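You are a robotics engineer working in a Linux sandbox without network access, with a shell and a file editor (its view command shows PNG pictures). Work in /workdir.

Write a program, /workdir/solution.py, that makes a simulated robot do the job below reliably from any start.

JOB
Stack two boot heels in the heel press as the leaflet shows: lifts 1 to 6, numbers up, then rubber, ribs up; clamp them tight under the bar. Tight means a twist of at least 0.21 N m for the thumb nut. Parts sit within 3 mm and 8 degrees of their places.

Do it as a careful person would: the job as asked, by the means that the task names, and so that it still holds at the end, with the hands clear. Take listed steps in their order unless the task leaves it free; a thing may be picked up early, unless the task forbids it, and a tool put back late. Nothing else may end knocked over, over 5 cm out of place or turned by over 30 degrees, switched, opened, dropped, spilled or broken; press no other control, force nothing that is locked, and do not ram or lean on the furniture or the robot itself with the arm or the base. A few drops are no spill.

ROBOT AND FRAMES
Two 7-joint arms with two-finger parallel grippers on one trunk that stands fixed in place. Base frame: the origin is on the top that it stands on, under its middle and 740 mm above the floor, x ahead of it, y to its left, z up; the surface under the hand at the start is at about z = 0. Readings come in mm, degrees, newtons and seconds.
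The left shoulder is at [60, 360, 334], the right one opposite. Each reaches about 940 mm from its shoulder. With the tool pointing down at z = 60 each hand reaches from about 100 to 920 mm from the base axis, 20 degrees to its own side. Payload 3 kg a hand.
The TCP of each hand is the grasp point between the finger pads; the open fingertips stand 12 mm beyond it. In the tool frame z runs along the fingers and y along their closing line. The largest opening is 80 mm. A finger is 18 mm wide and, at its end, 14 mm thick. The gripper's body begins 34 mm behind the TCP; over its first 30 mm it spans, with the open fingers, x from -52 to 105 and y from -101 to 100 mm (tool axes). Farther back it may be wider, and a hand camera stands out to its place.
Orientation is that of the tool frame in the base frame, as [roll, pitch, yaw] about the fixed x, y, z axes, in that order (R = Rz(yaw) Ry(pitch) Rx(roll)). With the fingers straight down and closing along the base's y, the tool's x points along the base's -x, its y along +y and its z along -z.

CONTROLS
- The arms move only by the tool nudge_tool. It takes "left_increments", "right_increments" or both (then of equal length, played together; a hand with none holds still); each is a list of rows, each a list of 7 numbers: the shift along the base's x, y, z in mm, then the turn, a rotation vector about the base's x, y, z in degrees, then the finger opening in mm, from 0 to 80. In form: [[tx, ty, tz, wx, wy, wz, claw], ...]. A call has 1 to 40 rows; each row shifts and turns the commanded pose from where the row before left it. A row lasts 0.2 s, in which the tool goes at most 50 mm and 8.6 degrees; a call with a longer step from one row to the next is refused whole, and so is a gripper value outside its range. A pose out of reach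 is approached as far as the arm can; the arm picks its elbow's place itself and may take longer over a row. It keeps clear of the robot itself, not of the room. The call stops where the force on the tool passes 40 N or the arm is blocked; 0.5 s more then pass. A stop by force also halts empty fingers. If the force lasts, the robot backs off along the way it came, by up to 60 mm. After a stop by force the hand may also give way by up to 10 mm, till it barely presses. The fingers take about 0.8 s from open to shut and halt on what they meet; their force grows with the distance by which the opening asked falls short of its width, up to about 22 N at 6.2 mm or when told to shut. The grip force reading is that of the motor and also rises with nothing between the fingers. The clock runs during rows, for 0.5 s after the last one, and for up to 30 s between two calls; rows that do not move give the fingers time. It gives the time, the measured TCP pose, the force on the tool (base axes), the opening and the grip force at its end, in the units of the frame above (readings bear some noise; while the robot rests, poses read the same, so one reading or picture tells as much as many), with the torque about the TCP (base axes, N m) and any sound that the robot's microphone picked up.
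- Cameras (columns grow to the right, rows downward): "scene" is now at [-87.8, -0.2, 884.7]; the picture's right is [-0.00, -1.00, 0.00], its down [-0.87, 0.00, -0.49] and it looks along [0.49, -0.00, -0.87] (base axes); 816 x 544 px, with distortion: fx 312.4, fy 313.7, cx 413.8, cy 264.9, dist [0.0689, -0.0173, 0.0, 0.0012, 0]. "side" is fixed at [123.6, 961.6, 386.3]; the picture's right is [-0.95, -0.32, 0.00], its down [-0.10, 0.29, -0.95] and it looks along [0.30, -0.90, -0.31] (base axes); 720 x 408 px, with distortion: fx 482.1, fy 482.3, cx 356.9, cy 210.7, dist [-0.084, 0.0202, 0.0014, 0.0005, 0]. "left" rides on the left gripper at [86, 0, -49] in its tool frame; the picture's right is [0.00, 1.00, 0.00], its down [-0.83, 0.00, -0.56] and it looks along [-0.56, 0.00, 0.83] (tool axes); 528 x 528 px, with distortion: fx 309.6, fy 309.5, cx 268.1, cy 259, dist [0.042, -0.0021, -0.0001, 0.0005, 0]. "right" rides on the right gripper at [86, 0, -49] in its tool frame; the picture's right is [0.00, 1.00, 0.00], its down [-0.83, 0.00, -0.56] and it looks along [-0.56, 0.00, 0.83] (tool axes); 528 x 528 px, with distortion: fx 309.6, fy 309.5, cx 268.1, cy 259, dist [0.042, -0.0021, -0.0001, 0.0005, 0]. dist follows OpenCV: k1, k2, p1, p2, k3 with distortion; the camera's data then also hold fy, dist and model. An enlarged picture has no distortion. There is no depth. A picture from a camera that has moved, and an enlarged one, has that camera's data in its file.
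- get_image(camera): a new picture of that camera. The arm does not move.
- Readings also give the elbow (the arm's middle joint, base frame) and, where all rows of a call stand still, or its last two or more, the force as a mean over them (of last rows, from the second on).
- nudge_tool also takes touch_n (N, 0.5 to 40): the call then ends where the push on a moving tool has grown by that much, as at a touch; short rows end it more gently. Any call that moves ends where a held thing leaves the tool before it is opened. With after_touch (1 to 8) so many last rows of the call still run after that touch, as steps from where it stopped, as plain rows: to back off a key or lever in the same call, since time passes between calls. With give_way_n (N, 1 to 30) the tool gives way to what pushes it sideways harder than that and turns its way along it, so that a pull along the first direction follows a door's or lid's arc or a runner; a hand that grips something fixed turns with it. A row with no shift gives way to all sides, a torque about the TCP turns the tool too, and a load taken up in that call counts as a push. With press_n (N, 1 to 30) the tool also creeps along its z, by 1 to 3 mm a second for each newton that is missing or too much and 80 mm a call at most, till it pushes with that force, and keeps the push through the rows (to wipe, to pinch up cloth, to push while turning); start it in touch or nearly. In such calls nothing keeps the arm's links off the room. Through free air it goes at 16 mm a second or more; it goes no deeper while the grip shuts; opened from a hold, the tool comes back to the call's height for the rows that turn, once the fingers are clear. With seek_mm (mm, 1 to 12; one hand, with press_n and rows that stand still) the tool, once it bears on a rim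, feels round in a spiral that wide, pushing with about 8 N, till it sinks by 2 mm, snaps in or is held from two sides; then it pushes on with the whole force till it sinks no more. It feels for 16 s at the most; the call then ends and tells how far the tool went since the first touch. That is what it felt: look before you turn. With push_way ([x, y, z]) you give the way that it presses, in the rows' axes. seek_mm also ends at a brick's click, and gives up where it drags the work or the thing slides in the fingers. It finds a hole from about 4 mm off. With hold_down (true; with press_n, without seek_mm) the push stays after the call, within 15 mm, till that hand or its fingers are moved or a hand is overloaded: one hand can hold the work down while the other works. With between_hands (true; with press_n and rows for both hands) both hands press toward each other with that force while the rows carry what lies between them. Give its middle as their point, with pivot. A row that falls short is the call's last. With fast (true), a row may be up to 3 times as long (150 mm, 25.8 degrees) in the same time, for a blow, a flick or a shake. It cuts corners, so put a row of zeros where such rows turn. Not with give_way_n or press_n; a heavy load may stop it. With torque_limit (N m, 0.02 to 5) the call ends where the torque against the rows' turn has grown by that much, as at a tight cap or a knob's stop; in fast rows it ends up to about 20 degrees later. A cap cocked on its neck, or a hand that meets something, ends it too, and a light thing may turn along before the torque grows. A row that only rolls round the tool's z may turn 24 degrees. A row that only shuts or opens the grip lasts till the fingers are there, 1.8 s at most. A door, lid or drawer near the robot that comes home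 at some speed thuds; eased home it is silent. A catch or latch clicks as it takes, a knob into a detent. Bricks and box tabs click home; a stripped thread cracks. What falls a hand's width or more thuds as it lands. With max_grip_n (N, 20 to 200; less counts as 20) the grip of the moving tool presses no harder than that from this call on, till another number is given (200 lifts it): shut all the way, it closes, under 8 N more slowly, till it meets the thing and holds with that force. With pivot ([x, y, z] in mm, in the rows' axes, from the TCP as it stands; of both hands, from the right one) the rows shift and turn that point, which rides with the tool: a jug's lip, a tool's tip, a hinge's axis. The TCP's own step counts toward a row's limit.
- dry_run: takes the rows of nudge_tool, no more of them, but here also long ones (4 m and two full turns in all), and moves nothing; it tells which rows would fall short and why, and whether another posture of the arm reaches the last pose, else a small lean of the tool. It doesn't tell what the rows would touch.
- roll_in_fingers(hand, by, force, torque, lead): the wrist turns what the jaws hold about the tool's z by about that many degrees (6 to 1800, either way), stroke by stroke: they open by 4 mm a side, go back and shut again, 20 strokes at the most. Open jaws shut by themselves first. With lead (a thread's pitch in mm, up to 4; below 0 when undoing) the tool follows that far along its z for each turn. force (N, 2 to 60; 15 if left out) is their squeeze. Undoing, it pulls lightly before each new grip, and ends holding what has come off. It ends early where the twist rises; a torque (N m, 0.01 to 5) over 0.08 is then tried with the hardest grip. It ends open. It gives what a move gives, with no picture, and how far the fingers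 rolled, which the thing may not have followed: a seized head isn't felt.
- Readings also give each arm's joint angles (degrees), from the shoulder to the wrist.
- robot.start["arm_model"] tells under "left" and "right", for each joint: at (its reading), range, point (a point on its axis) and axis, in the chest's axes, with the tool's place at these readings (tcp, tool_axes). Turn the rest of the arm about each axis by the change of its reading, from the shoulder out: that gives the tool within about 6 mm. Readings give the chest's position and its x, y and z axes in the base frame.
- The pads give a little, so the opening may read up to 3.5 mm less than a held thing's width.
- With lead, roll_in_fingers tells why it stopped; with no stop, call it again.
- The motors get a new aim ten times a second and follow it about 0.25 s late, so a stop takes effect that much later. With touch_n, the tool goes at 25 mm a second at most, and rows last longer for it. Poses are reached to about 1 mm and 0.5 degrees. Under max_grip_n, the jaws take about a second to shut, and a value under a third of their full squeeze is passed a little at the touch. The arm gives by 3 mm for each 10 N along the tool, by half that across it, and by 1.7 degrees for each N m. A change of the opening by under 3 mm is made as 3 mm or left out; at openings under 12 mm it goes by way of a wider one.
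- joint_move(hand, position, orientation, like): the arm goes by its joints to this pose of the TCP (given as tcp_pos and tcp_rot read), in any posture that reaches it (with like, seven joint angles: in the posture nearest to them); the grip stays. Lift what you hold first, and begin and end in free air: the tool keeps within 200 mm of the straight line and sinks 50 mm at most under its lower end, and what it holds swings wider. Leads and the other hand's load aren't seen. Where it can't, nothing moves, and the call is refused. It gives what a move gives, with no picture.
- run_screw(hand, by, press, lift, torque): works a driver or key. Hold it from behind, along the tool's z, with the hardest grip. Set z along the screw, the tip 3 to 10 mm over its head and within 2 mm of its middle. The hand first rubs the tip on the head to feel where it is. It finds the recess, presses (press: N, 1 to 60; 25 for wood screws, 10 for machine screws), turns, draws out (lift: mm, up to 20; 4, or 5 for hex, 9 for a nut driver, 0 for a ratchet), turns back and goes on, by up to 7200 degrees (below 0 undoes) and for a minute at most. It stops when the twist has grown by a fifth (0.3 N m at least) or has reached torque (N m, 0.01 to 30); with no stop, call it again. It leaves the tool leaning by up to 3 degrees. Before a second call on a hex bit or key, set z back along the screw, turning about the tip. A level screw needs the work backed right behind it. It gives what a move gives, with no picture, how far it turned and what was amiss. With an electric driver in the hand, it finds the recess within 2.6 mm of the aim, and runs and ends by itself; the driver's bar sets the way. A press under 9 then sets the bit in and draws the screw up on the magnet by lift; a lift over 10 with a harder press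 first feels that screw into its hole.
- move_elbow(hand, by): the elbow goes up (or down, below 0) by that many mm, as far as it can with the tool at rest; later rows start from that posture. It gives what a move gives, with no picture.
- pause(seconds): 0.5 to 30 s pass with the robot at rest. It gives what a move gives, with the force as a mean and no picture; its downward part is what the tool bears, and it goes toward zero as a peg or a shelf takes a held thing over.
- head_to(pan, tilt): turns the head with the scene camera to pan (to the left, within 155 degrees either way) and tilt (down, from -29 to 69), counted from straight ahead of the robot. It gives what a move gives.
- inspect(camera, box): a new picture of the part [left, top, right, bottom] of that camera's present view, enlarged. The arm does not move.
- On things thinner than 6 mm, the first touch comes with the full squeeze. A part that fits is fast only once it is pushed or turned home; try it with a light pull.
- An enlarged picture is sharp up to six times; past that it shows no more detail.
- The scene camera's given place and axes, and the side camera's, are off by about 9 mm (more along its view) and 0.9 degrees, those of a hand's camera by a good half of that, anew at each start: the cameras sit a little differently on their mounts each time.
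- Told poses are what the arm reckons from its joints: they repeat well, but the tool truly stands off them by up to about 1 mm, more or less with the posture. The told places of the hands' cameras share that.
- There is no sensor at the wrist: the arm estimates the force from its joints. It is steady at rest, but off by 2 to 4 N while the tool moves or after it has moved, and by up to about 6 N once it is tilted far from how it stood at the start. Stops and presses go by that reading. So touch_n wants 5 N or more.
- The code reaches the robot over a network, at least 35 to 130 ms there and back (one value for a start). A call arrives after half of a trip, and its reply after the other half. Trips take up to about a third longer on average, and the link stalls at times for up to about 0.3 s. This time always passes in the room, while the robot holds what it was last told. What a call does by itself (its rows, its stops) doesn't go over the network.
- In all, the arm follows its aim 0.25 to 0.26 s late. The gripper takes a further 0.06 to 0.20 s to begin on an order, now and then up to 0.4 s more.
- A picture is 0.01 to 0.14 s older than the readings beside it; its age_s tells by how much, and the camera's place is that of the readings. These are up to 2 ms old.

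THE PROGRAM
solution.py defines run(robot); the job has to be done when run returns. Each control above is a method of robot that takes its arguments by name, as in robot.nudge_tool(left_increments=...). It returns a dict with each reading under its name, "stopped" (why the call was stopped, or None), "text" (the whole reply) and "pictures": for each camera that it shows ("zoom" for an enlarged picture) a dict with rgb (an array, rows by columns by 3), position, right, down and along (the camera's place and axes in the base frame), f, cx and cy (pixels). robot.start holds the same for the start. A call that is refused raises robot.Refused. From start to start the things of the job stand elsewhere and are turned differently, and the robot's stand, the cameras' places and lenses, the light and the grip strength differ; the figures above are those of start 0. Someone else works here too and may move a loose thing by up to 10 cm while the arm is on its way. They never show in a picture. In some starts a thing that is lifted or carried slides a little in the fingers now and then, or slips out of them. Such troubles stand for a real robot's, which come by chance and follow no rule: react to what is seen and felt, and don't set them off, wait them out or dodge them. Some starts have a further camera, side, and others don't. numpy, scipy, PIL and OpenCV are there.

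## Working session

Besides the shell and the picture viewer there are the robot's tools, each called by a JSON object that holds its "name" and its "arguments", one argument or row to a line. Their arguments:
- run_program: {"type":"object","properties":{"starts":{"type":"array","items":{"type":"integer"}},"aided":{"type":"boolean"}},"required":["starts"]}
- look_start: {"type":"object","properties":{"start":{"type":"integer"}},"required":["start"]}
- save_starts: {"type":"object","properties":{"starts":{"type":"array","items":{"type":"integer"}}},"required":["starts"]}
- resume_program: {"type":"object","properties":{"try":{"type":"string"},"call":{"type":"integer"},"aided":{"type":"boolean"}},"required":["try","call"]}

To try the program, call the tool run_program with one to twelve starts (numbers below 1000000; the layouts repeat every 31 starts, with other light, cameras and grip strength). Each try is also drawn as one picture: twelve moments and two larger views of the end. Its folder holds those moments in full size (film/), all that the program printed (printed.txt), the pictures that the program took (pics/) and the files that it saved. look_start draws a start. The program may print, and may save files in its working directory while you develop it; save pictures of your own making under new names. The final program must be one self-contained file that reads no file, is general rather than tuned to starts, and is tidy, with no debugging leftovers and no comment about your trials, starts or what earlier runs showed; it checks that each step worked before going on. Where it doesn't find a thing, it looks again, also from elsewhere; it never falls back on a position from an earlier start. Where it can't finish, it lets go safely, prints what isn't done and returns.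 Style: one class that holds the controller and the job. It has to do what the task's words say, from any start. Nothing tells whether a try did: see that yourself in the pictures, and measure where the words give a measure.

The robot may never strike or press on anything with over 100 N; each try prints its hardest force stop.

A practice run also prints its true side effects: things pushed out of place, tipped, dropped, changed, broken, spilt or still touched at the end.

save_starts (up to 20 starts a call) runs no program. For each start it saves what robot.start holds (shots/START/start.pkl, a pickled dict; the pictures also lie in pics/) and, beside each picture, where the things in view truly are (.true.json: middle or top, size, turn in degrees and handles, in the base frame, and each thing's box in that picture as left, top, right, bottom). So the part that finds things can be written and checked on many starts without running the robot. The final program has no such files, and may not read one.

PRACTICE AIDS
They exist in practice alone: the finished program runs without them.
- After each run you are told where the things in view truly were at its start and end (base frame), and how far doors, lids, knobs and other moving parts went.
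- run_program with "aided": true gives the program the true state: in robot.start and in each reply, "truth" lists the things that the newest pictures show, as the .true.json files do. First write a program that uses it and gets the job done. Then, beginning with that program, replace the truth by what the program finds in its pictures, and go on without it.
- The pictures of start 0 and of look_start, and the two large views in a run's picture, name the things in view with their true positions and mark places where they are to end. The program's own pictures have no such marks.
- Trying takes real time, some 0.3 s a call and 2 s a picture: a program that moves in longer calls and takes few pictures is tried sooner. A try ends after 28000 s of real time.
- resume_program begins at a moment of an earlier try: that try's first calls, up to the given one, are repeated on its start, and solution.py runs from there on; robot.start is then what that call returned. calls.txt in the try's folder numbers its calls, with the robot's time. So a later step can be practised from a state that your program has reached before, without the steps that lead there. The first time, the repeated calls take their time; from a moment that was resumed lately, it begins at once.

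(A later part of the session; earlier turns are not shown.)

View /tmp/m.png

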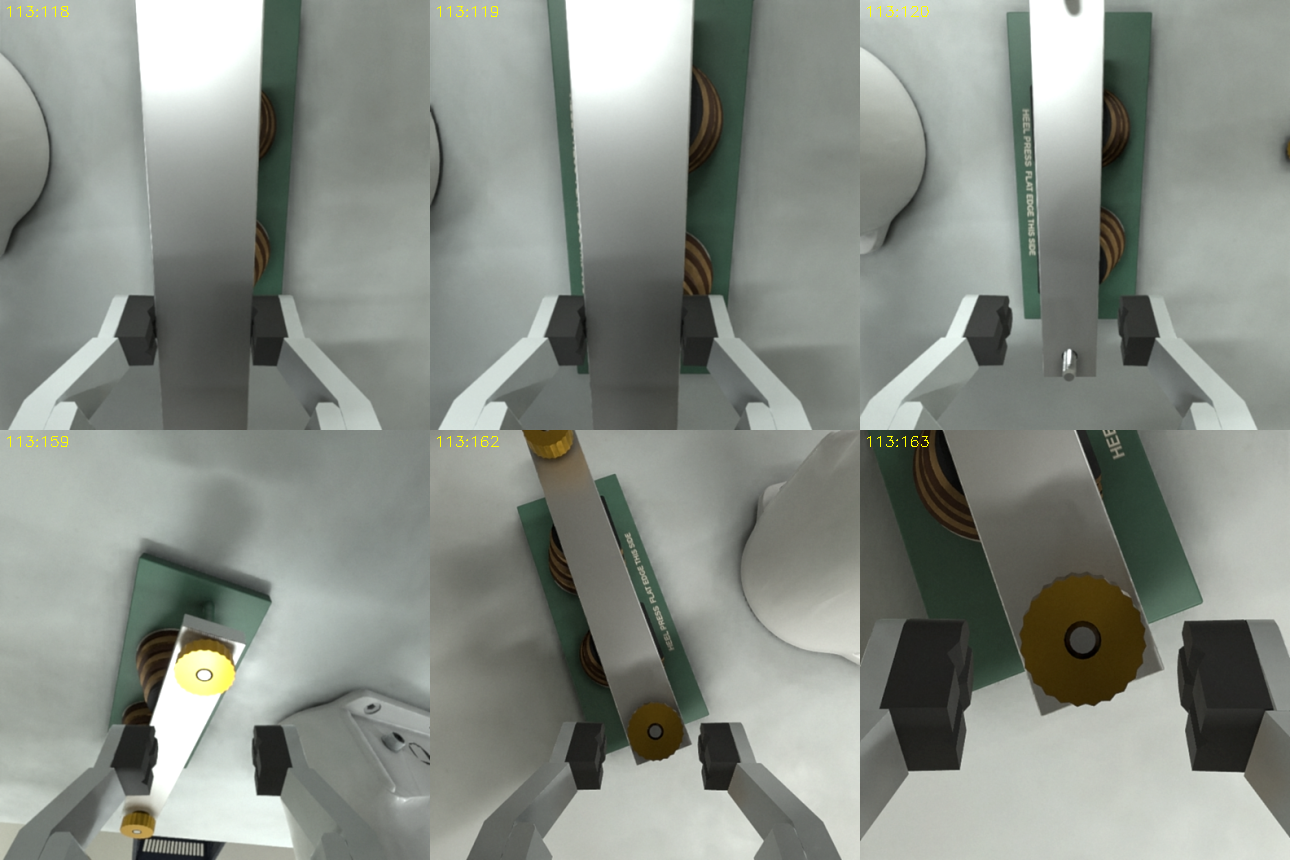

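```bash
cd /workdir/dev; cp -r src src_bak5; wc -l src/*.py; sed -n 1,420p src/b_job.py
```

```text
  554 src/a_head.py
 1201 src/b_job.py
   63 src/z_dev.py
 1818 total


# ---------------------------------------------------------------------------- the job

CRUISE = 135.0                      # height of the TCP between places
ROOM = 7.0                          # by how much open fingers are wider than a part
PITCH, NUT_RUN = 1.25, 8.0          # of the studs' thread; from its start down to the bar
TIGHT = 0.21                        # N m
LYING = (3, 3, 0, 0, 0, 4)          # how far off a guess may be, for a thing flat on the table
POINT_DOWN = pose(turn=(0, 180, 0))
MEETING = pose((400, 0, 380))       # where one hand takes a part from the other
NEEDED = dict.fromkeys(HEEL, 2) | {"bar": 1, "nut": 2}
SYMMETRY = dict.fromkeys(HEEL, (0,)) | {"bar": (0, 180), "nut": range(0, 360, 20)}


def stance(yaw, lean, place=(0, 0, 0)):
    """A tool pose, pointing down, turned by yaw and leaning so that its camera rises."""
    return pose(place, yaw * UP) @ pose(turn=(0, lean, 0)) @ POINT_DOWN


def tip_depth(lean):
    """How far the fingertips reach below the TCP."""
    return 12 * np.cos(np.radians(lean)) + 9 * abs(np.sin(np.radians(lean)))


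def pinch(kind, yaw, lean, cost, uses, offset=0):
    """A way to hold a thing between the fingers, with their tips just off the table. Its leeway is
    how far short of that they may stop."""
    x, y, _ = carry(pose(turn=-yaw * UP), SHAPES[kind].rim[:, 0]).T
    between = y[abs(x - offset) < 10]
    place = (offset, (between.min() + between.max()) / 2, tip_depth(lean) + 1.3)
    return Record(tool=pose(turn=yaw * UP) @ stance(0, lean, place), width=np.ptp(between), cost=cost,
                  uses=uses, leeway=2.5)


def dab(kind, yaw, lean):
    """A way to set the fingertips on a thing's top."""
    *sides, height = SHAPES[kind].size
    place = (np.sign(lean) * (min(sides) / 2 - 10), 0, height + tip_depth(lean) + 1)
    return Record(tool=pose(turn=yaw * UP) @ stance(0, lean, place), width=0, cost=8,
                  uses={"slide"}, leeway=2.5)


def grips(kind):
    """Ways to take a thing, the handiest first, and their uses: to seat it in the press, which
    needs its holes in sight; to carry it elsewhere; or to slide it over the table."""
    ways = []
    if kind == "bar":
        for lean in (10, 20, 30, 42):
            cost = abs(lean - 20) / 8
            ways += [pinch(kind, 0, lean, cost, {"slide"}, offset) for offset in (80, 103)]
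            for offset in np.arange(-16, min(60, 91 - lean), 12):
                holes_hidden = offset > 1.3 * lean - 20
                ways.append(pinch(kind, 0, lean, cost + abs(offset + 4) / 6 + 3 * holes_hidden,
                                  {"seat", "slide"}, offset))
    elif kind == "nut":
        ways += [pinch(kind, 0, lean, lean / 12, {"seat", "carry"}) for lean in (0, 15, 30, 42)]
        ways.append(pinch(kind, 90, 15, 9, {"carry"}))
    else:
        for yaw, lean in product((90, 0, 180, -90), range(-30, 51, 10)):
            uses = {"seat", "carry"} if lean >= -10 else {"carry"}
            ways.append(pinch(kind, yaw, lean, abs(lean - 20) / 8 + 2 * (yaw != 90), uses))
    ways += [dab(kind, yaw, lean) for yaw in range(0, 360 // len(SYMMETRY[kind]), 30) for lean in (-20, 30, 42)]
    return sorted(ways, key=lambda way: way.cost)


def snatches(kind, frame):
    """Ways to take a thing that lies askew by two opposite points of its rim, with the fingertips
    well below these."""
    rim, height, ways = SHAPES[kind].rim, SHAPES[kind].size[2], []
    centre = carry(frame, height / 2 * UP[None])[0]
    for yaw, offset in product(range(0, 360, 15), (0, -40, 40) if kind == "bar" else (0, -8, 8)):
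        heading = inv(frame) @ pose(centre, yaw * UP)
        x, y, z = carry(inv(heading), rim[:, 0] * (1, 1, 0) + height / 2 * UP).T
        between = np.flatnonzero(abs(x - offset) < 9)
        if not len(between):
            continue
        ends, closing = between[y[between].argsort()[[0, -1]]], heading[:3, 1]
        width = np.ptp(y[ends]) + height * abs(closing[2])
        on_finger_edge = abs(x[ends] - offset) > 6
        skew = abs(rim[ends, 1] @ closing) @ on_finger_edge + 2 * np.ptp(z[ends]) / (width + 1)
        for lean in (-15, 0, 20, 40) if 20 < width < 70 and skew < 0.8 else ():
            tips = max(z[ends].min() - height / 2 - 5, 1.3 - centre[2])
            place = (offset, y[ends].mean(), tips + tip_depth(lean))
            ways.append(Record(tool=heading @ stance(0, lean, place), width=width, uses={"carry"}, leeway=9.5,
                               cost=15 * skew + abs(lean - 20) / 15 + bool(offset)))
    return sorted(ways, key=lambda way: way.cost)


def seats():
    """Each part's place in the press, in the leaflet's order."""
    def seat(kind, side, place, entry):
        """entry: the top of what it goes onto. slack, proud: how far above its place it may
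        stop, and does stand. tried: whether a part has set out for it. twists: felt on it."""
        return Record(kind=kind, side=side, frame=pose(place), entry=entry, proud=NUT_RUN * (kind == "nut"),
                      slack={"rubber": 1.5, "nut": 11}.get(kind, 2.8), tried=False, filled=False, twists=[])

    height, sides = PLATE_TOP, (1, -1)
    for kind in HEEL:
        size = SHAPES[kind].size
        for side in sides:
            yield seat(kind, side, (side * HEEL_X, FLAT_EDGE_Y + size[1] / 2, height), PIN_TOP)
        height += size[2]
    yield seat("bar", 0, (0, STUD_Y, height), STUD_TOP)
    for side in sides:
        yield seat("nut", side, (side * STUD_X, STUD_Y, height + SHAPES["bar"].size[2]), STUD_TOP)


GRIPS = {kind: grips(kind) for kind in NEEDED}


class HeelPressJob:
    """Drives both arms and does the job. A step that fails raises RuntimeError."""

    def __init__(self, robot):
        self.robot = robot
        self.now = dict(robot.start)
        self.lenses = {}
        for camera in (*HANDS, "scene"):
            picture = robot.start["pictures"][camera]
            lens = self.lenses[camera] = self.lens_of(picture)
            lens.size, lens.mount = np.array(picture["rgb"].shape[1::-1]), np.eye(4)
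            lens.eye = inv(self.carrier(camera)) @ lens.eye
        self.opening, self.slant = dict.fromkeys(HANDS, 80.0), dict.fromkeys(HANDS, UP)
        self.aim = {hand: self.tool(hand) for hand in HANDS}
        self.press = self.home = self.leaflet = self.held = self.trying = None
        self.last_handled = None
        self.seats, self.loose, self.shunned = list(seats()), [], []
        self.surveyed = False
        self.random = np.random.default_rng(0)

    # ------------------------------------------------------------------------ readings

    def call(self, control, **arguments):
        """Uses a control, keeps its readings, and checks that a held thing is still there."""
        reply = getattr(self.robot, control)(**arguments)
        self.now.update(reply)
        if held := self.held:
            self.last_handled = self.tool(held.hand)[:3, 3] * (1, 1, 0)
            if (self.width(held.hand) < 0.6 * held.width
                    or f"({held.hand} hand): the held thing left" in str(reply.get("stopped"))):
                self.held = None
                raise RuntimeError(f"the {held.kind} slipped out of the fingers")
        return reply

    def tool(self, hand):
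        turn = Rotation.from_euler("xyz", self.now[f"{hand}_tcp_rot"], degrees=True)
        return pose(self.now[f"{hand}_tcp_pos"], turn.as_rotvec(degrees=True))

    def joints(self, hand):
        return np.array(self.now[f"{hand}_joint angles"], float)

    def width(self, hand):
        return self.now[f"{hand}_gripper_width"]

    def spheres_now(self, hand):
        """The whole arm as spheres (x, y, z, radius)."""
        spheres = np.r_[ARM_SPHERES, gripper_spheres(self.width(hand))]
        return np.c_[arm_spheres(hand, self.joints(hand), spheres), spheres[:, 4]]

    # ------------------------------------------------------------------------ the room

    @property
    def placed(self):
        return [seat for seat in self.seats if seat.filled]

    def place_of(self, seat):
        return raised(self.press @ seat.frame, max(0, seat.proud))

    def things(self, apart_from=None):
        """Boxes round the loose parts and those in the press."""
        return ([body(thing.kind, thing.frame) for thing in self.loose if thing is not apart_from]
                + [body(seat.kind, self.place_of(seat)) for seat in self.placed if seat is not apart_from])

    def posts(self):
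        """Boxes round the press's studs and pins."""
        posts = [(side * STUD_X, STUD_Y, STUD_TOP, 4) for side in (-1, 1)]
        posts += [(side * HEEL_X + pin * PIN_X, FLAT_EDGE_Y + PIN_INSET, PIN_TOP, 2)
                  for side, pin in product((-1, 1), repeat=2)]
        return [box((x, y, top / 2), (radius, radius, top / 2 + 1), radius, self.press)
                for x, y, top, radius in posts]

    def fixtures(self):
        """Boxes round the press, the leaflet and all that stands behind the work."""
        boxes = [box((900, 0, 135), (450, 1200, 135)), box((720, 0, 500), (100, 1500, 500))]
        if self.leaflet is not None:
            page, foot = self.leaflet @ pose(turn=(LEAFLET_SLOPE, 0, 0)), self.leaflet[:3, 3]
            boxes = [box((0, 148, -15), (214, 152, 19), 0, page),
                     box((0, 90, 20), (214, 70, 25), 0, self.leaflet),
                     box((foot[0] + 260, 0, 500), (100, 1500, 500)),
                     box((foot[0] + 170, self.press[1, 3] - 950, 135), (200, 500, 135))]
        if self.press is not None:
            boxes += self.posts() + [body("press", self.press)]
        return boxes + ARM_BASES

    def arm_gap(self, hand, joints, others):
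        """How clear the arm is of itself, the mast, the room and the other arm: a row for each of
        its postures, a column for each of the other arm's."""
        spheres = np.r_[ARM_SPHERES, HAND_SPHERES[WRIST_SPHERES]]
        centres, links, radii = arm_spheres(hand, joints, spheres), spheres[:, 0], spheres[:, 4]
        inner, outer = np.nonzero((links[:, None] <= 1) & (links >= 4) | (links[:, None] <= 3) & (links == 7))
        own = norm(centres[:, inner] - centres[:, outer], axis=2) - radii[inner] - radii[outer]
        mast = np.hypot(centres[..., 0] + 10, centres[..., 1]) - radii - 45
        upper = (links >= 2) & (links < 7)
        room = gaps(self.fixtures() + [box((0, 0, 0), (2000, 2000, 20))], centres[:, upper], radii[upper])
        apart = [(cdist(centres.reshape(-1, 3), other) - radii).min(1).reshape(-1, len(radii)) - radii
                 for other in arm_spheres(OTHER[hand], others, spheres)]
        return np.minimum(np.min([own.min(1), mast.min(1), room - 10], 0), np.min(apart, 2) - 8).T

    @staticmethod
    def hand_gap(tools, opening, boxes, load=None):
        """How clear the gripper, with its load, is of the boxes at these tool poses."""
        spheres = gripper_spheres(opening)[:, 1:]
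        if load:
            half = SHAPES[load.kind].size / 2
            filling = grid(*[(span - 8, (span - 8) / np.ceil(span / 20)) for span in half[:2]], 0)
            centres = carry(load.hold, filling + half * UP)
            spheres = np.r_[spheres, np.c_[centres, np.full(len(centres), 11)]]
        return gaps(boxes, carry(tools, spheres[:, :3]), spheres[:, 3])

    # ------------------------------------------------------------------------ planning

    def strain(self, hand, joints):
        """How awkward each posture is, with the other arm parked in each of its ways."""
        slack = np.minimum(joints - JOINT_LOW, JOINT_HIGH - joints)
        awkward = ((joints[:, 2] / 55) ** 2 + (joints[:, 4] / 70) ** 2
                   + np.maximum(0, 14 - slack).sum(1) / 6 + np.maximum(0, 45 - joints[:, 3]) / 8)
        gap, easiest = np.zeros((len(joints), len(PARKED))), awkward.argsort()[:40]
        gap[easiest] = self.arm_gap(hand, joints[easiest], PARKED)
        return np.where(gap > 6, awkward[:, None] + np.maximum(0, 35 - gap) / 6, np.inf)

    def posture(self, hand, high, low=None):
        """The easiest posture at a tool pose from which the arm also gets down to a lower one,
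        and its cost, for each way of parking the other arm; None if there is none."""
        joints = solve_joints(hand, high)
        below = joints if low is None else solve_joints(hand, low)
        if not (len(joints) and len(below)):
            return None
        changes = cdist(joints, below)
        costs = np.maximum(self.strain(hand, joints), self.strain(hand, below)[changes.argmin(1)])
        costs += np.maximum(0, changes.min(1, keepdims=True) - 35) / 5
        costs += [0.3 * (not self.parked(OTHER[hand], parking)) for parking in range(len(PARKED))]
        if costs.min() < 20:
            return Record(joints=joints[costs.argmin(0)], costs=costs.min(0))

    def descents(self, hand, low, opening, boxes, highest=None):
        """The way down to a tool pose, as a list of one or none: along the tool, or else plumb
        and ending at most so much above it."""
        slant = low[:3, 2] / low[2, 2] if highest is None else UP
        heights = np.arange(0, CRUISE - low[2, 3], 3.0)
        tools = pose(np.outer(heights, slant)) @ low
        clear = self.hand_gap(tools, opening, boxes)
        last = np.flatnonzero(clear < (1 if highest is None else 2.5)).max(initial=-1) + 1
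        way = 3 * last <= (highest or 0) and self.posture(hand, tools[-1], tools[last])
        if not way:
            return []
        way.hand, way.low, way.stop, way.slant = hand, low, heights[last], slant
        failures = sum(other.hand == hand and near(other.low, low, 12, 12) for other in self.shunned)
        way.costs += np.maximum(0, way.costs - 6)
        way.costs += max(0, 6 - clear[last:].min()) ** 2 / 7 + way.stop / 8 + 5 * failures
        return [way]

    def access(self, thing, frame, highest=None):
        """A function that tells a hand's ways to hold a thing at a pose with its grip of some rank."""
        boxes = [solid for solid in self.fixtures() + self.things(apart_from=thing)
                 if carry(solid.frame, solid.half[None] * UP)[0, 2] > frame[2, 3] + 3]

        @cache
        def ways(hand, rank):
            grip = GRIPS[thing.kind][rank]
            return [way for turn in SYMMETRY[thing.kind] for way in self.descents(
                hand, frame @ pose(turn=turn * UP) @ grip.tool, grip.width + ROOM, boxes, highest)]
        return ways

    def access_to_seat(self, thing, seat):
        """The same for a seat, where a part may be let go once it is well on its pins or studs."""
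        goal = self.press @ seat.frame
        return self.access(thing, goal, max(0.0, seat.entry - 12 - goal[2, 3]))

    @staticmethod
    def transfer(grips, source, target, use="seat"):
        """The best hand, grip and postures to take a thing from one pose to another."""
        best = Record(cost=np.inf)
        for (rank, grip), hand in product(enumerate(grips), HANDS):
            if grip.cost < best.cost and use in grip.uses:
                for pick in source(hand, rank):
                    for put in target(hand, rank):
                        costs = grip.cost + pick.costs + put.costs
                        if costs.min() < best.cost and (use != "slide" or near(pick.low, put.low, np.inf, 1)):
                            best = Record(hand=hand, grip=grip, pick=pick, put=put, cost=costs.min(),
                                          parking=costs.argmin(), use=use)
        return best

    def free_places(self, thing):
        """Some handy poses on the table with room for a thing."""
        middle, radius = self.press[1, 3], norm(SHAPES[thing.kind].size[:2]) / 2 + 3
        places = pose(grid((180, 10), (300, 10), 0) + (290, middle - 20, 0), -90 * UP)
        clear = gaps(self.fixtures() + self.things(apart_from=thing), places[:, None, :3, 3], radius)
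        return scattered(places[clear > 0], (360, middle - 260, 0), 70)

    def slides(self, thing):
        """Some poses that a thing can be slid to: the bar toward the right arm, a small part
        away from what is nearest to it."""
        start, boxes = thing.frame, self.fixtures() + self.things(apart_from=thing)
        outline = SHAPES[thing.kind].rim[::3, 0]
        places = around(start, (180, 60), (40, 20)) if thing.kind == "bar" else around(start, (60, 15), (60, 15))
        sweeps = np.linspace(start, places, 12, axis=1)[:, 2:]
        clear = gaps([solid for solid in boxes if not solid.skin], carry(sweeps, outline), 3).min(1)
        places = places[(clear > 0) & (gaps(boxes, carry(places, outline), 3) > 0)]
        if thing.kind == "bar":
            return scattered(places, start[:3, 3] + (60, -200, 0), 70)
        outward = abs(places[:, 1, 3] - self.press[1, 3])
        places = places[outward < max(300, abs(start - self.press)[1, 3] + 10)]
        trials = start[:3, 3] + circle(0, 0, 40, 20)
        return scattered(places, 3 * trials[gaps(boxes, trials[:, None], 0).argmax()] - 2 * start[:3, 3], 25)

    def hand_passes(self, slide):
        """Whether the hand stays clear of the press's posts and the arms' bases all along a slide."""
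        tools = np.linspace(slide.pick.low, slide.put.low, 12)
        return self.hand_gap(tools, slide.grip.width + ROOM, self.posts() + ARM_BASES).min() > 0

    def plan(self, thing, seat):
        """The transfer of a thing to its seat or, where two are much easier than one, to a free place."""
        if askew(thing):
            return self.plan_rescue(thing)
        source, target = self.access(thing, thing.frame), self.access_to_seat(thing, seat)
        best = self.transfer(GRIPS[thing.kind], source, target)
        least, free = best.cost - 7, [] if thing.kind == "bar" else self.free_places(thing)
        relays = [(place, "carry", 3) for place in free]
        relays += [(place, "slide", 3 if thing.kind == "bar" else 14) for place in self.slides(thing)]
        relays += [(place @ pose(turn=turn * UP), "carry", 22) for turn in (90, 180, 270) for place in free]
        for place, use, good_enough in relays:
            if least > good_enough:
                halfway = self.access(thing, place)
                first = self.transfer(GRIPS[thing.kind], source, halfway, use)
                if first.cost < least and (use == "carry" or self.hand_passes(first)):
                    if (cost := first.cost + self.transfer(GRIPS[thing.kind], halfway, target).cost) < least:
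                        best, least = first, cost - 2
        return best if best.cost < np.inf else self.plan_rescue(thing)

    def plan_rescue(self, thing):
        """How to lift a part that lies askew or hemmed in, and lay it on a free place."""
        grips, rim = snatches(thing.kind, thing.frame), SHAPES[thing.kind].rim[:, 0] * (1, 1, 0)
        boxes = self.fixtures() + self.things(apart_from=thing) + [box((0, 0, -50), (2000, 2000, 50))]
        boxes = [Record(**vars(solid) | {"skin": solid.skin - 2}) for solid in boxes]

        def access(frame, highest):
            return cache(lambda hand, rank: self.descents(hand, frame @ grips[rank].tool,
                                                          grips[rank].width + ROOM, boxes, highest))

        tilt = turn_of(inv(levelled(thing.frame)) @ thing.frame)
        rest = pose(turn=tilt * 50 / max(50, norm(tilt)))
        rest, source = raised(rest, -carry(rest, rim)[:, 2].min()), access(thing.frame, 9)
        plans = [self.transfer(grips, source, access(place @ pose(turn=turn * UP) @ rest, 15), "carry")
                 for place in self.free_places(thing)[:3] for turn in range(0, 360, 180 if thing.kind == "bar" else 60)]
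        if all(plan.cost == np.inf for plan in plans):
            self.forget(thing)
            raise RuntimeError(f"neither hand gets at the {thing.kind}")
        return min(plans, key=lambda plan: plan.cost)

    def plan_handover(self):
        """How the other hand takes the held part from behind, in the air, and lays it down."""
        held, hand, best = self.held, OTHER[self.held.hand], Record(cost=np.inf)
        places = [self.access(held, place @ pose(turn=turn * UP))
                  for place in self.free_places(held)[:3] for turn in (0, 90, 180, 270)]
        for rank, grip in enumerate(GRIPS[held.kind]):
            crosswise = abs(held.plan.grip.tool[:3, 1] @ grip.tool[:3, 1]) < 0.5
            if not (grip.width and crosswise and 0 < grip.tool[2, 0] < 0.4):
                continue
            put = min((way for ways in places for way in ways(hand, rank)),
                      key=lambda way: way.costs.min(), default=None)
            for spin in range(0, 360, 30) if put else ():
                frame = MEETING @ pose(turn=(90 if hand == "left" else -90, 0, 0)) @ pose(turn=spin * UP)
                low = frame @ turned_over(held.kind) @ grip.tool
                give = self.posture(held.hand, frame @ inv(held.hold))
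                take = give and self.posture(hand, low @ pose(-90 * UP), low)
                if take and (cost := give.costs[held.plan.parking] + take.costs.min() + put.costs.min()) < best.cost:
                    best = Record(hand=hand, grip=grip, put=put, use="carry", parking=put.costs.argmin(), cost=cost,
                                  give=give.joints[held.plan.parking], take=take.joints[take.costs.argmin()])
        if best.cost == np.inf:
            raise RuntimeError(f"the hands have no room to turn the {held.kind} over")
        return best

    def plan_strokes(self, seat):
        """The hand, grip and posture that give long, easy strokes clockwise on a nut."""
        ways, best = self.access(seat, self.press @ seat.frame, 0), Record(cost=np.inf)
        for (rank, grip), hand in product(enumerate(GRIPS["nut"]), HANDS):
            for first in ways(hand, rank) if grip.width else ():
                costs = first.costs
                for sweep in range(20, 121, 20):
                    turned = first.low @ inv(grip.tool) @ pose(turn=-sweep * UP) @ grip.tool
                    there = [way.costs for way in ways(hand, rank) if near(way.low, turned, 1, 1)]
                    costs = np.maximum(costs, there[0] if there else np.inf)
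                    if (cost := grip.cost + costs.min() + 240 / sweep) < best.cost:
                        best = Record(grip=grip, way=first, sweep=sweep, cost=cost, parking=costs.argmin())
        if best.cost == np.inf:
            raise RuntimeError("neither hand has room to turn the nut")
        return best

    def clearance(self, hand, joints):
        """How clear of everything the arm, its hand and its load are in each of these postures."""
        other_fingers = box((0, 0, -5), (32, 55, 25), 0, self.tool(OTHER[hand]))
        boxes = self.fixtures() + self.things() + [box((0, 0, 0), (2000, 2000, 40)), other_fingers]
        load = self.held if self.held and self.held.hand == hand else None
        return np.minimum(self.arm_gap(hand, joints, self.joints(OTHER[hand])[None])[:, 0],
                          self.hand_gap(tool_at(hand, joints), self.opening[hand], boxes, load))

    def leg_is_clear(self, hand, start, end, margin):
        joints = np.linspace(start, end, 3 + int(abs(end - start).max() / 4))
        tips = tool_at(hand, joints)[:, :3, 3]
        return (norm(tips - np.linspace(tips[0], tips[-1], len(tips)), axis=1).max() < 150
                and tips[:, 2].min() > tips[[0, -1], 2].min() - 30
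                and self.clearance(hand, joints).min() > margin)

    def stopovers(self, hand, ends, margin):
        """Clear postures for a way between two others: upright ones, and such farther ahead at each end."""
        line, (fold, share) = np.linspace(*ends, 400), self.random.random((2, 400, 1))
        upright = np.c_[line[:, 0] + 0.8 * line[:, 2], (0, 0, 120, 0, 60) + fold * (-40, 0, 30, 0, 20), line[:, 6]]
        groups = [line + np.minimum(1.4 * share, 1) * (upright - line) + self.random.normal(0, 10, (400, 7))]
        for end, tool in zip(ends, tool_at(hand, ends)):
```

```bash
cd /workdir/dev; sed -n 420,820p src/b_job.py
```

```text
        for end, tool in zip(ends, tool_at(hand, ends)):
            shifts = product((0, 90, 200), [0], (60, 200))
            joints = np.concatenate([solve_joints(hand, pose(shift) @ tool) for shift in shifts])
            groups.append(joints[norm(joints - end, axis=1).argsort()[:60]])
        groups = [np.clip(group, JOINT_LOW, JOINT_HIGH) for group in groups if len(group)]
        return np.concatenate([self.random.permutation(group[self.clearance(hand, group) > margin])[:50]
                               for group in groups])

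    def route(self, hand, goal, direct):
        """Postures that lead to the goal by clear legs, if any: the shortest way through scattered ones."""
        ends = np.array([self.joints(hand), goal])
        margin = min(20, self.clearance(hand, ends).min() - 3)
        if direct and self.leg_is_clear(hand, *ends, margin):
            return [goal]
        nodes = np.r_[ends, self.stopovers(hand, ends, margin + 10)]
        lengths, checked = norm(nodes[:, None] - nodes, axis=2) + 25, set()
        lengths[0, 1] = lengths[1, 0] = 0
        for _ in range(900):
            toward_goal = dijkstra(lengths, indices=1, return_predecessors=True)[1]
            if toward_goal[0] < 0:
                break
            path = [0]
            while path[-1] != 1:
                path.append(toward_goal[path[-1]])
            for leg in zip(path, path[1:]):
                if leg not in checked and not self.leg_is_clear(hand, *nodes[list(leg)], margin):
                    lengths[leg] = lengths[leg[::-1]] = 0
                    break
                checked.add(leg)
            else:
                return nodes[path[1:]]
        return []

    # ------------------------------------------------------------------------ moving

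    def nudge(self, hand, rows, **options):
        rows = [[*map(float, row), float(self.opening[hand])] for row in rows]
        return self.call("nudge_tool", **{f"{hand}_increments": rows}, **options)

    def glide(self, hand, goal, step=25.0, settle=2, **options):
        """Moves the tool in a straight line. Tells whether it arrived."""
        start = self.aim[hand]
        change = np.r_[goal[:3, 3] - start[:3, 3], turn_of(goal @ inv(start))]
        parts = int(np.clip(np.ceil(max(norm(change[:3]) / step, norm(change[3:]) / 7.5)), 1, 38))
        stopped = self.nudge(hand, [change / parts] * parts + [np.zeros(6)] * settle, **options)["stopped"]
        if not (stopped or options or near(self.tool(hand), goal, 4, 3)):
            stopped = self.nudge(hand, np.zeros((3, 6)))["stopped"]
        arrived = not stopped and near(self.tool(hand), goal, 4, 3)
        self.aim[hand] = goal if arrived else self.tool(hand)
        return arrived

    def move(self, hand, goal, **options):
        """The same, where the tool has to arrive."""
        if not self.glide(hand, goal, **options):
            raise RuntimeError(f"the {hand} hand did not get there ({self.now['stopped'] or 'out of reach'})")

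    def set_fingers(self, hand, opening):
        self.opening[hand] = min(opening, 80)
        self.nudge(hand, np.zeros((2, 6)))

    def hop(self, hand, joints):
        """Takes an arm to a posture in one move of its joints. Tells whether the robot found a way."""
        tool = tool_at(hand, joints)
        angles = Rotation.from_matrix(tool[:3, :3]).as_euler("xyz", degrees=True)
        try:
            stopped = self.call("joint_move", hand=hand, position=tool[:3, 3].tolist(),
                                orientation=angles.tolist(), like=joints.tolist())["stopped"]
        except self.robot.Refused:
            return False
        self.aim[hand] = self.tool(hand) if stopped else tool
        if stopped:
            raise RuntimeError(f"the {hand} arm was stopped: {stopped}")
        return True

    def swing(self, hand, goal):
        """Takes an arm to a posture by a clear route."""
        for attempt in range(5):
            route = self.route(hand, goal, direct=attempt == 0)
            if len(route) and all(self.hop(hand, joints) for joints in route):
                return
        raise RuntimeError(f"no clear way for the {hand} arm")

    def rise(self, hand):
        """Takes the hand back up the way that it came down; by its joints, if it sticks on that way."""
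        tool, slant, self.slant[hand] = self.aim[hand], self.slant[hand], UP
        goal = pose((CRUISE - tool[2, 3]) * slant) @ tool
        if tool[2, 3] < CRUISE - 20 and not self.glide(hand, goal, step=15) and self.aim[hand][2, 3] < CRUISE - 20:
            joints = solve_joints(hand, goal)
            if self.now["stopped"] or not len(joints):
                raise RuntimeError(f"the {hand} hand does not come up")
            self.swing(hand, joints[norm(joints - self.joints(hand), axis=1).argmin()])

    def travel(self, hand, goal):
        self.rise(hand)
        self.swing(hand, goal)

    def parked(self, hand, parking=slice(None)):
        return (abs(PARKED[parking] - self.joints(hand)).max(-1) < 18).any()

    def park(self, hand):
        if not self.parked(hand):
            self.travel(hand, PARKED[0])

    def reach(self, hand, way, parking):
        """Takes an arm to a planned posture, once the other arm is parked as the plan has it."""
        if not self.parked(OTHER[hand], parking):
            if not self.held:
                self.park(hand)
            self.travel(OTHER[hand], PARKED[parking])
        self.travel(hand, way.joints[parking])

    # ------------------------------------------------------------------------ looking

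    @staticmethod
    def lens_of(picture):
        axes = Rotation.from_matrix(np.c_[picture["right"], picture["down"], picture["along"]])
        return Record(eye=pose(picture["position"], axes.as_rotvec(degrees=True)), focal=picture["f"],
                      centre=np.array([picture["cx"], picture["cy"]]))

    def carrier(self, camera):
        return self.tool(camera) if camera in HANDS else np.eye(4)

    def look(self, camera, centre=None, radius=None):
        """A new picture: the whole view, or the part of it round a point."""
        lens = self.lenses[camera]
        middle, half = lens.size / 2, lens.size / 2
        if centre is not None:
            pixel, scale = project(lens, carry(inv(self.carrier(camera)), centre[None]))
            half = half * min(1, radius / scale[0] / half.min())
            middle = np.clip(pixel[0], half, lens.size - half)
        corners = np.r_[middle - half, middle + half].round().astype(int).tolist()
        picture = self.call("inspect", camera=camera, box=corners)["pictures"]["zoom"]
        shot = self.lens_of(picture)
        shot.eye = shot.eye @ lens.mount
        shot.image = picture["rgb"].astype(np.float32)
        shot.slopes = slopes(shot.image, 1.0)
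        shot.spheres = np.concatenate([self.spheres_now(hand) for hand in HANDS if hand != camera])
        if camera in HANDS:
            fingers = gripper_spheres(self.width(camera))[len(HAND_SPHERES):]
            shot.spheres = np.r_[shot.spheres, np.c_[carry(self.tool(camera), fingers[:, 1:4]), fingers[:, 4]]]
        return shot

    def viewpoint(self, hand, target, distance, yaw, lean):
        """A posture in which the hand's camera looks at a point, or None."""
        tool = stance(yaw, lean)
        tool[:3, 3] = target - carry(tool @ self.lenses[hand].eye, distance * UP[None])[0]
        if self.hand_gap(tool, 80, self.fixtures()) > 25:
            return self.posture(hand, tool)

    def look_from(self, hand, view, target, radius):
        """A picture from a viewpoint, or None if the arm does not get there."""
        try:
            self.reach(hand, view, view.costs.argmin())
        except RuntimeError:
            return None
        self.set_fingers(hand, 80)
        return self.look(hand, target, radius)

    def look_over(self, target, distance=280):
        """A picture of a place from whichever hand sees it best, or None."""
        views = [(view.costs.min() + abs(lean - 30) / 10, hand, view)
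                 for hand, yaw, lean in product(HANDS, range(-90, 91, 45), (30, 10))
                 if (view := self.viewpoint(hand, target, distance, yaw, lean))]
        for _, hand, view in sorted(views, key=lambda view: view[0])[:3]:
            if shot := self.look_from(hand, view, target, 0.6 * distance):
                return shot
        return None

    def sight_press(self, shot, guess, span, spread=(3, 3, 6, 1, 1, 2)):
        """The press as a picture shows it, searched for within span of the guess, or None. Once the
        bar hides most of the plate, the bar has the last word."""
        if span > 20:
            guess = search(shot, "press", around(guess, (span, 7), (span, 7), yaw=(36, 4)), 7)
        if span:
            guess = search(shot, "press", around(guess, (16, 2), (16, 2), yaw=(5, 1)), 2)
        load = [body(self.held.kind, self.tool(self.held.hand) @ self.held.hold)] if self.held else []
        stacks = [body(seat.kind, guess @ inv(self.press) @ self.place_of(seat)) for seat in self.placed]
        plate = fit(shot, "press", guess, spread, load + stacks)
        seen = plate.frame if plate.match > 0.7 and plate.seen > (0.3 if span else 0.14) else None
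        for seat in (seat for seat in self.placed if seat.kind == "bar"):
            bar = fit(shot, "bar", guess @ seat.frame, spread, load)
            if bar.seen > 0.25 and bar.match > 0.75 and (seen is None or not near(seen @ seat.frame, bar.frame, 1.8, 1)):
                seen = bar.frame @ inv(seat.frame)
        return seen

    def find_press(self):
        """Finds the press with the head's camera, giving that sighting, else with the hands' cameras."""
        whole = self.look("scene")
        for y in (200, 400, 0):
            guess = search(whole, "press", around(pose((240, y, 0), -90 * UP), (160, 8), (120, 8), yaw=(40, 5)), 8)
            shot = self.look("scene", guess[:3, 3], 170)
            self.press = self.sight_press(shot, guess, 20)
            if self.press is not None:
                return [(shot, fit(shot, "press", levelled(self.press), (3, 3, 12, 0, 0, 2), reach=4).frame)]
        for y in (400, 200, 0, -200):
            shot = self.look_over(np.array([240.0, y, 0]), 400)
            self.press = shot and self.sight_press(shot, pose((240, y, 0), -90 * UP), 140)
            if self.press is not None:
                return []
        raise RuntimeError("the press is nowhere to be seen")

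    def find_leaflet(self):
        guess = pose((540, self.press[1, 3], 4), -90 * UP)
        shot = self.look("scene", guess[:3, 3] + (60, 0, 100), 290)
        self.leaflet = search(shot, "leaflet", around(guess, (180, 6), (114, 6), yaw=(12, 2)), 6)

    def correct_mount(self, camera, sightings, spread):
        """Finds how a camera sits on its mount, and where the press stands, from views of the press."""
        lens, corners = self.lenses[camera], np.array(rectangle(232, 96, PLATE_TOP))

        def unpack(x):
            return pose(x[:3], x[3:6]), self.press @ pose((*x[6:8], 0), x[8] * UP)

        def misfit(x):
            mount, press = unpack(x)
            errors = []
            for shot, seen in sightings:
                pixels, scale = project(shot, carry(seen, corners))
                moved = shot.eye @ inv(mount) @ inv(shot.eye) @ press
                errors.append((project(shot, carry(moved, corners))[0] - pixels) * scale[:, None] / 0.4)
            return np.r_[np.ravel(errors), x / spread]

        mount, self.press = unpack(least_squares(misfit, np.zeros(9)).x)
        lens.mount = lens.mount @ mount

    def calibrate(self, from_head):
        """Ties each camera to the arms by looking at the press from several sides."""
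        self.press, doubt = levelled(self.press), 20
        for hand in HANDS:
            target = self.press[:3, 3] + PLATE_TOP * UP
            views = []
            for yaw in range(-120, 121, 20):
                choices = (self.viewpoint(hand, target, 240, yaw, lean) for lean in (10, 25, 45))
                views += islice((view for view in choices if view and view.costs.min() < 4), 1)
            sightings = []
            for index in sorted({0, len(views) // 2, len(views) - 1} if views else ()):
                shot = self.look_from(hand, views[index], target, 140)
                seen = shot and self.sight_press(shot, self.press, 42)
                if seen is not None:
                    sightings.append((shot, seen))
            if sightings:
                self.correct_mount(hand, sightings, (5, 5, 5, 0.5, 0.5, 0.5, doubt, doubt, doubt / 5))
                doubt = 1
            self.park(hand)
        self.correct_mount("scene", from_head, (9, 9, 12, 0.9, 0.9, 0.9, 0.1, 0.1, 0.02))

    def identify(self, shot, spot):
        """The part that lies at a coloured spot, told by its colour, size and holes, or None."""
        colour, fits = colour_of(shot, spot + 9 * UP, 12), []
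        for kind in NEEDED:
            if SHAPES[kind].colour == colour:
                turns = 0 if kind == "nut" else (176, 8)
                guess = search(shot, kind, around(pose(spot), (10, 2), (10, 2), yaw=turns), 2)
                fits.append(fit(shot, kind, guess, LYING))
        best = max(fits, key=merit, default=None)
        return best if best and self.convincing(best, seen=0.7) else None

    @staticmethod
    def convincing(found, seen=0.3, holes=0.55):
        least = {"bar": 0.4, "nut": 0.6, "rubber": 0.65 - found.holes / 8}.get(found.kind, 0.75)
        upturned_nut = found.kind == "nut" and found.match > 0.85
        return found.seen > seen and found.match > least and (found.holes >= holes or upturned_nut)

    def note(self, found):
        self.loose = [thing for thing in self.loose if norm((thing.frame - found.frame)[:2, 3]) > 20] + [found]

    def forget(self, thing):
        self.loose = [other for other in self.loose if other is not thing]

    def scan(self, shot, centre, span, doubted=None):
        """Brings the list of parts that lie flat on the table up to date with a picture. A part of
        the doubted kind has to fit closely."""
        strays = [thing for thing in self.loose if askew(thing)]
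        blockers = (self.fixtures()[:2] + [body(seat.kind, self.place_of(seat)) for seat in self.placed]
                    + [body(thing.kind, thing.frame) for thing in strays])
        ring = np.array(circle(0, 0, 8, 40))
        self.loose = [thing for thing in self.loose if thing.kind == "bar" or askew(thing)
                      or abs(thing.frame[:3, 3] - centre).max() > span - 40
                      or not visible(shot, carry(thing.frame, ring), blockers).all()]
        for spot in coloured_spots(shot, centre, span, blockers):
            found = self.identify(shot, spot)
            if found and (found.kind != doubted or found.match > 0.88):
                self.note(found)

    def scan_for_bar(self, shot, centre):
        guess = search(shot, "bar", around(pose(centre, -90 * UP), (112, 4), (112, 4), yaw=(44, 2)), 4)
        found = fit(shot, "bar", guess, LYING)
        if self.convincing(found, seen=0.6):
            self.loose = [thing for thing in self.loose if thing.kind != "bar"] + [found]

    def scan_for_stray(self, shots, kind, centre):
        """Notes a part that has fallen onto or against something. Tells whether there is one."""
        known = self.things()
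        for frame in stray_poses(shots, kind, centre, known, self.random):
            fits = []
            for shot in shots:
                face = frame if (inv(frame) @ shot.eye)[2, 3] > 0 else frame @ turned_over(kind)
                fits.append(fit(shot, kind, face, (1, 1, 1, 2, 2, 2), self.posts(), reach=2))
            fits = [found for found in fits if found.seen > 0.5]
            apart = gaps(known, carry(frame, SHAPES[kind].size[None] * UP / 2), 0) > 1
            if apart and any(map(self.convincing, fits)) and min(found.match for found in fits) > 0.55:
                stray = Record(kind=kind, frame=frame)
                self.loose.append(stray if askew(stray) else Record(kind=kind, frame=levelled(frame)))
                return True
        return False

    def missing(self):
        known = [thing.kind for thing in self.loose + self.placed]
        return [kind for kind, number in NEEDED.items() if known.count(kind) < number]

    def check_press(self):
        """Finds the press anew, from above."""
        shot = self.look_over(self.press[:3, 3], 300)
        return shot and (self.update_press(shot, span=120) or self.update_press(shot))

    def survey(self, wanted):
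        """Looks the table over with the head's camera, then with the hands' while parts are missing."""
        if self.loose:
            self.check_press()
        for hand in HANDS:
            self.park(hand)
        middle, lately = self.press[1, 3], self.last_handled
        if "bar" in self.missing():
            behind = self.press[:3, 3] * (1, 1, 0) + (110, 0, 0)
            self.scan_for_bar(self.look("scene", behind, 200), behind)
        fields = [np.array([x, middle + y, 0]) for x, y in product((190, 420), (-280, 0, 280))]
        fields += [] if lately is None else [lately]
        far, close = [self.look("scene", centre, 200) for centre in fields], []
        for shot, centre in zip(far, fields):
            self.scan(shot, centre, 210)
        places = [np.array([x, middle + y, 0]) for x, y in product((170, 310, 450), range(-320, 321, 160))]
        if lately is None:
            whole = self.look("scene")
            places.sort(key=lambda place: visible(whole, place + grid((80, 20), (80, 20), 0)).mean())
        else:
            places += [lately + (0, -50, 0), lately + (0, 50, 0)]
            places.sort(key=lambda place: norm(place - lately))
        self.surveyed = True
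        for centre in places:
            doubted = wanted if lately is not None and len(close) < 2 else None
            if (self.missing() or doubted and not close) and (shot := self.look_over(centre)):
                self.scan(shot, centre, 190, doubted)
                if "bar" in self.missing():
                    self.scan_for_bar(shot, centre)
                close.append(shot)
                shots = close[-2:] + [far[cdist([centre], fields).argmin()]]
                if lately is not None and wanted in self.missing() and self.scan_for_stray(shots, wanted, centre):
                    return

    # ------------------------------------------------------------------------ handling

    def sight_loose(self, hand, kind, expected):
        """The pose of a thing that should lie flat at a place, seen from close by, and whether it
        lies face down."""
        shot = self.look(hand, expected[:3, 3], 50 + SHAPES[kind].size[0] / 2)
        turns = 0 if kind == "nut" else (6, 1.5)
        guess = search(shot, kind, around(expected, (10, 2), (10, 2), yaw=turns), 2)
        found = fit(shot, kind, guess, (3, 3, 0.7, 0, 0, 4 * bool(turns)))
        found.frame[2, 3] = 0
        if kind == "nut":
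            hub_up = fit(shot, kind, raised(found.frame, -NUT_HUB), LYING)
            if hub_up.match > max(0.75, found.match + 0.1):
                return levelled(hub_up.frame), True
        if not self.convincing(found, holes=0.4):
            self.scan_for_stray([shot], kind, expected[:3, 3])
            raise RuntimeError(f"the {kind} does not lie as it did")
        if not near(found.frame, expected, 8, 12):
            raise RuntimeError(f"the {kind} has shifted")
        return found.frame, face_down(shot, found)

    def approach(self, thing, plan):
        """Brings the fingers down round a loose thing. Gives its pose, and whether it lies face down."""
        hand, grip, way = plan.hand, plan.grip, plan.pick
        self.trying, self.last_handled = way, thing.frame[:3, 3] * (1, 1, 0)
        self.reach(hand, way, plan.parking)
        self.opening[hand], self.slant[hand] = grip.width + ROOM, way.slant
        self.move(hand, pose(max(45, SHAPES[thing.kind].size[0] / 2) * way.slant) @ way.low)
        self.forget(thing)
        frame, overturned = way.low @ inv(grip.tool), False
        if not askew(thing):
            frame, overturned = self.sight_loose(hand, thing.kind, frame)
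        low = raised(frame @ grip.tool, max(0, way.stop - 3))
        self.move(hand, pose(20 * way.slant) @ low)
        if not self.glide(hand, low, step=2 if askew(thing) else 4, touch_n=7):
            if (self.tool(hand) - frame @ grip.tool)[2, 3] > grip.leeway:
                raise RuntimeError(f"a finger met something beside the {thing.kind}")
            self.glide(hand, raised(self.aim[hand], 0.5))
        if any(plumb.costs[plan.parking] < way.costs[plan.parking] + 2
               for plumb in self.descents(hand, low, self.opening[hand], self.fixtures(), 0)):
            self.slant[hand] = UP
        return frame, overturned

    def close_on(self, kind, frame, plan):
        """Shuts the fingers on a thing at a pose. Tells whether they hold it."""
        hand, width = plan.hand, plan.grip.width
        self.set_fingers(hand, 0)
        holding = 0.85 * width < self.width(hand) < width + 4
        if holding:
            self.held = Record(kind=kind, hand=hand, width=width, plan=plan, hold=inv(self.tool(hand)) @ frame)
        return holding
```

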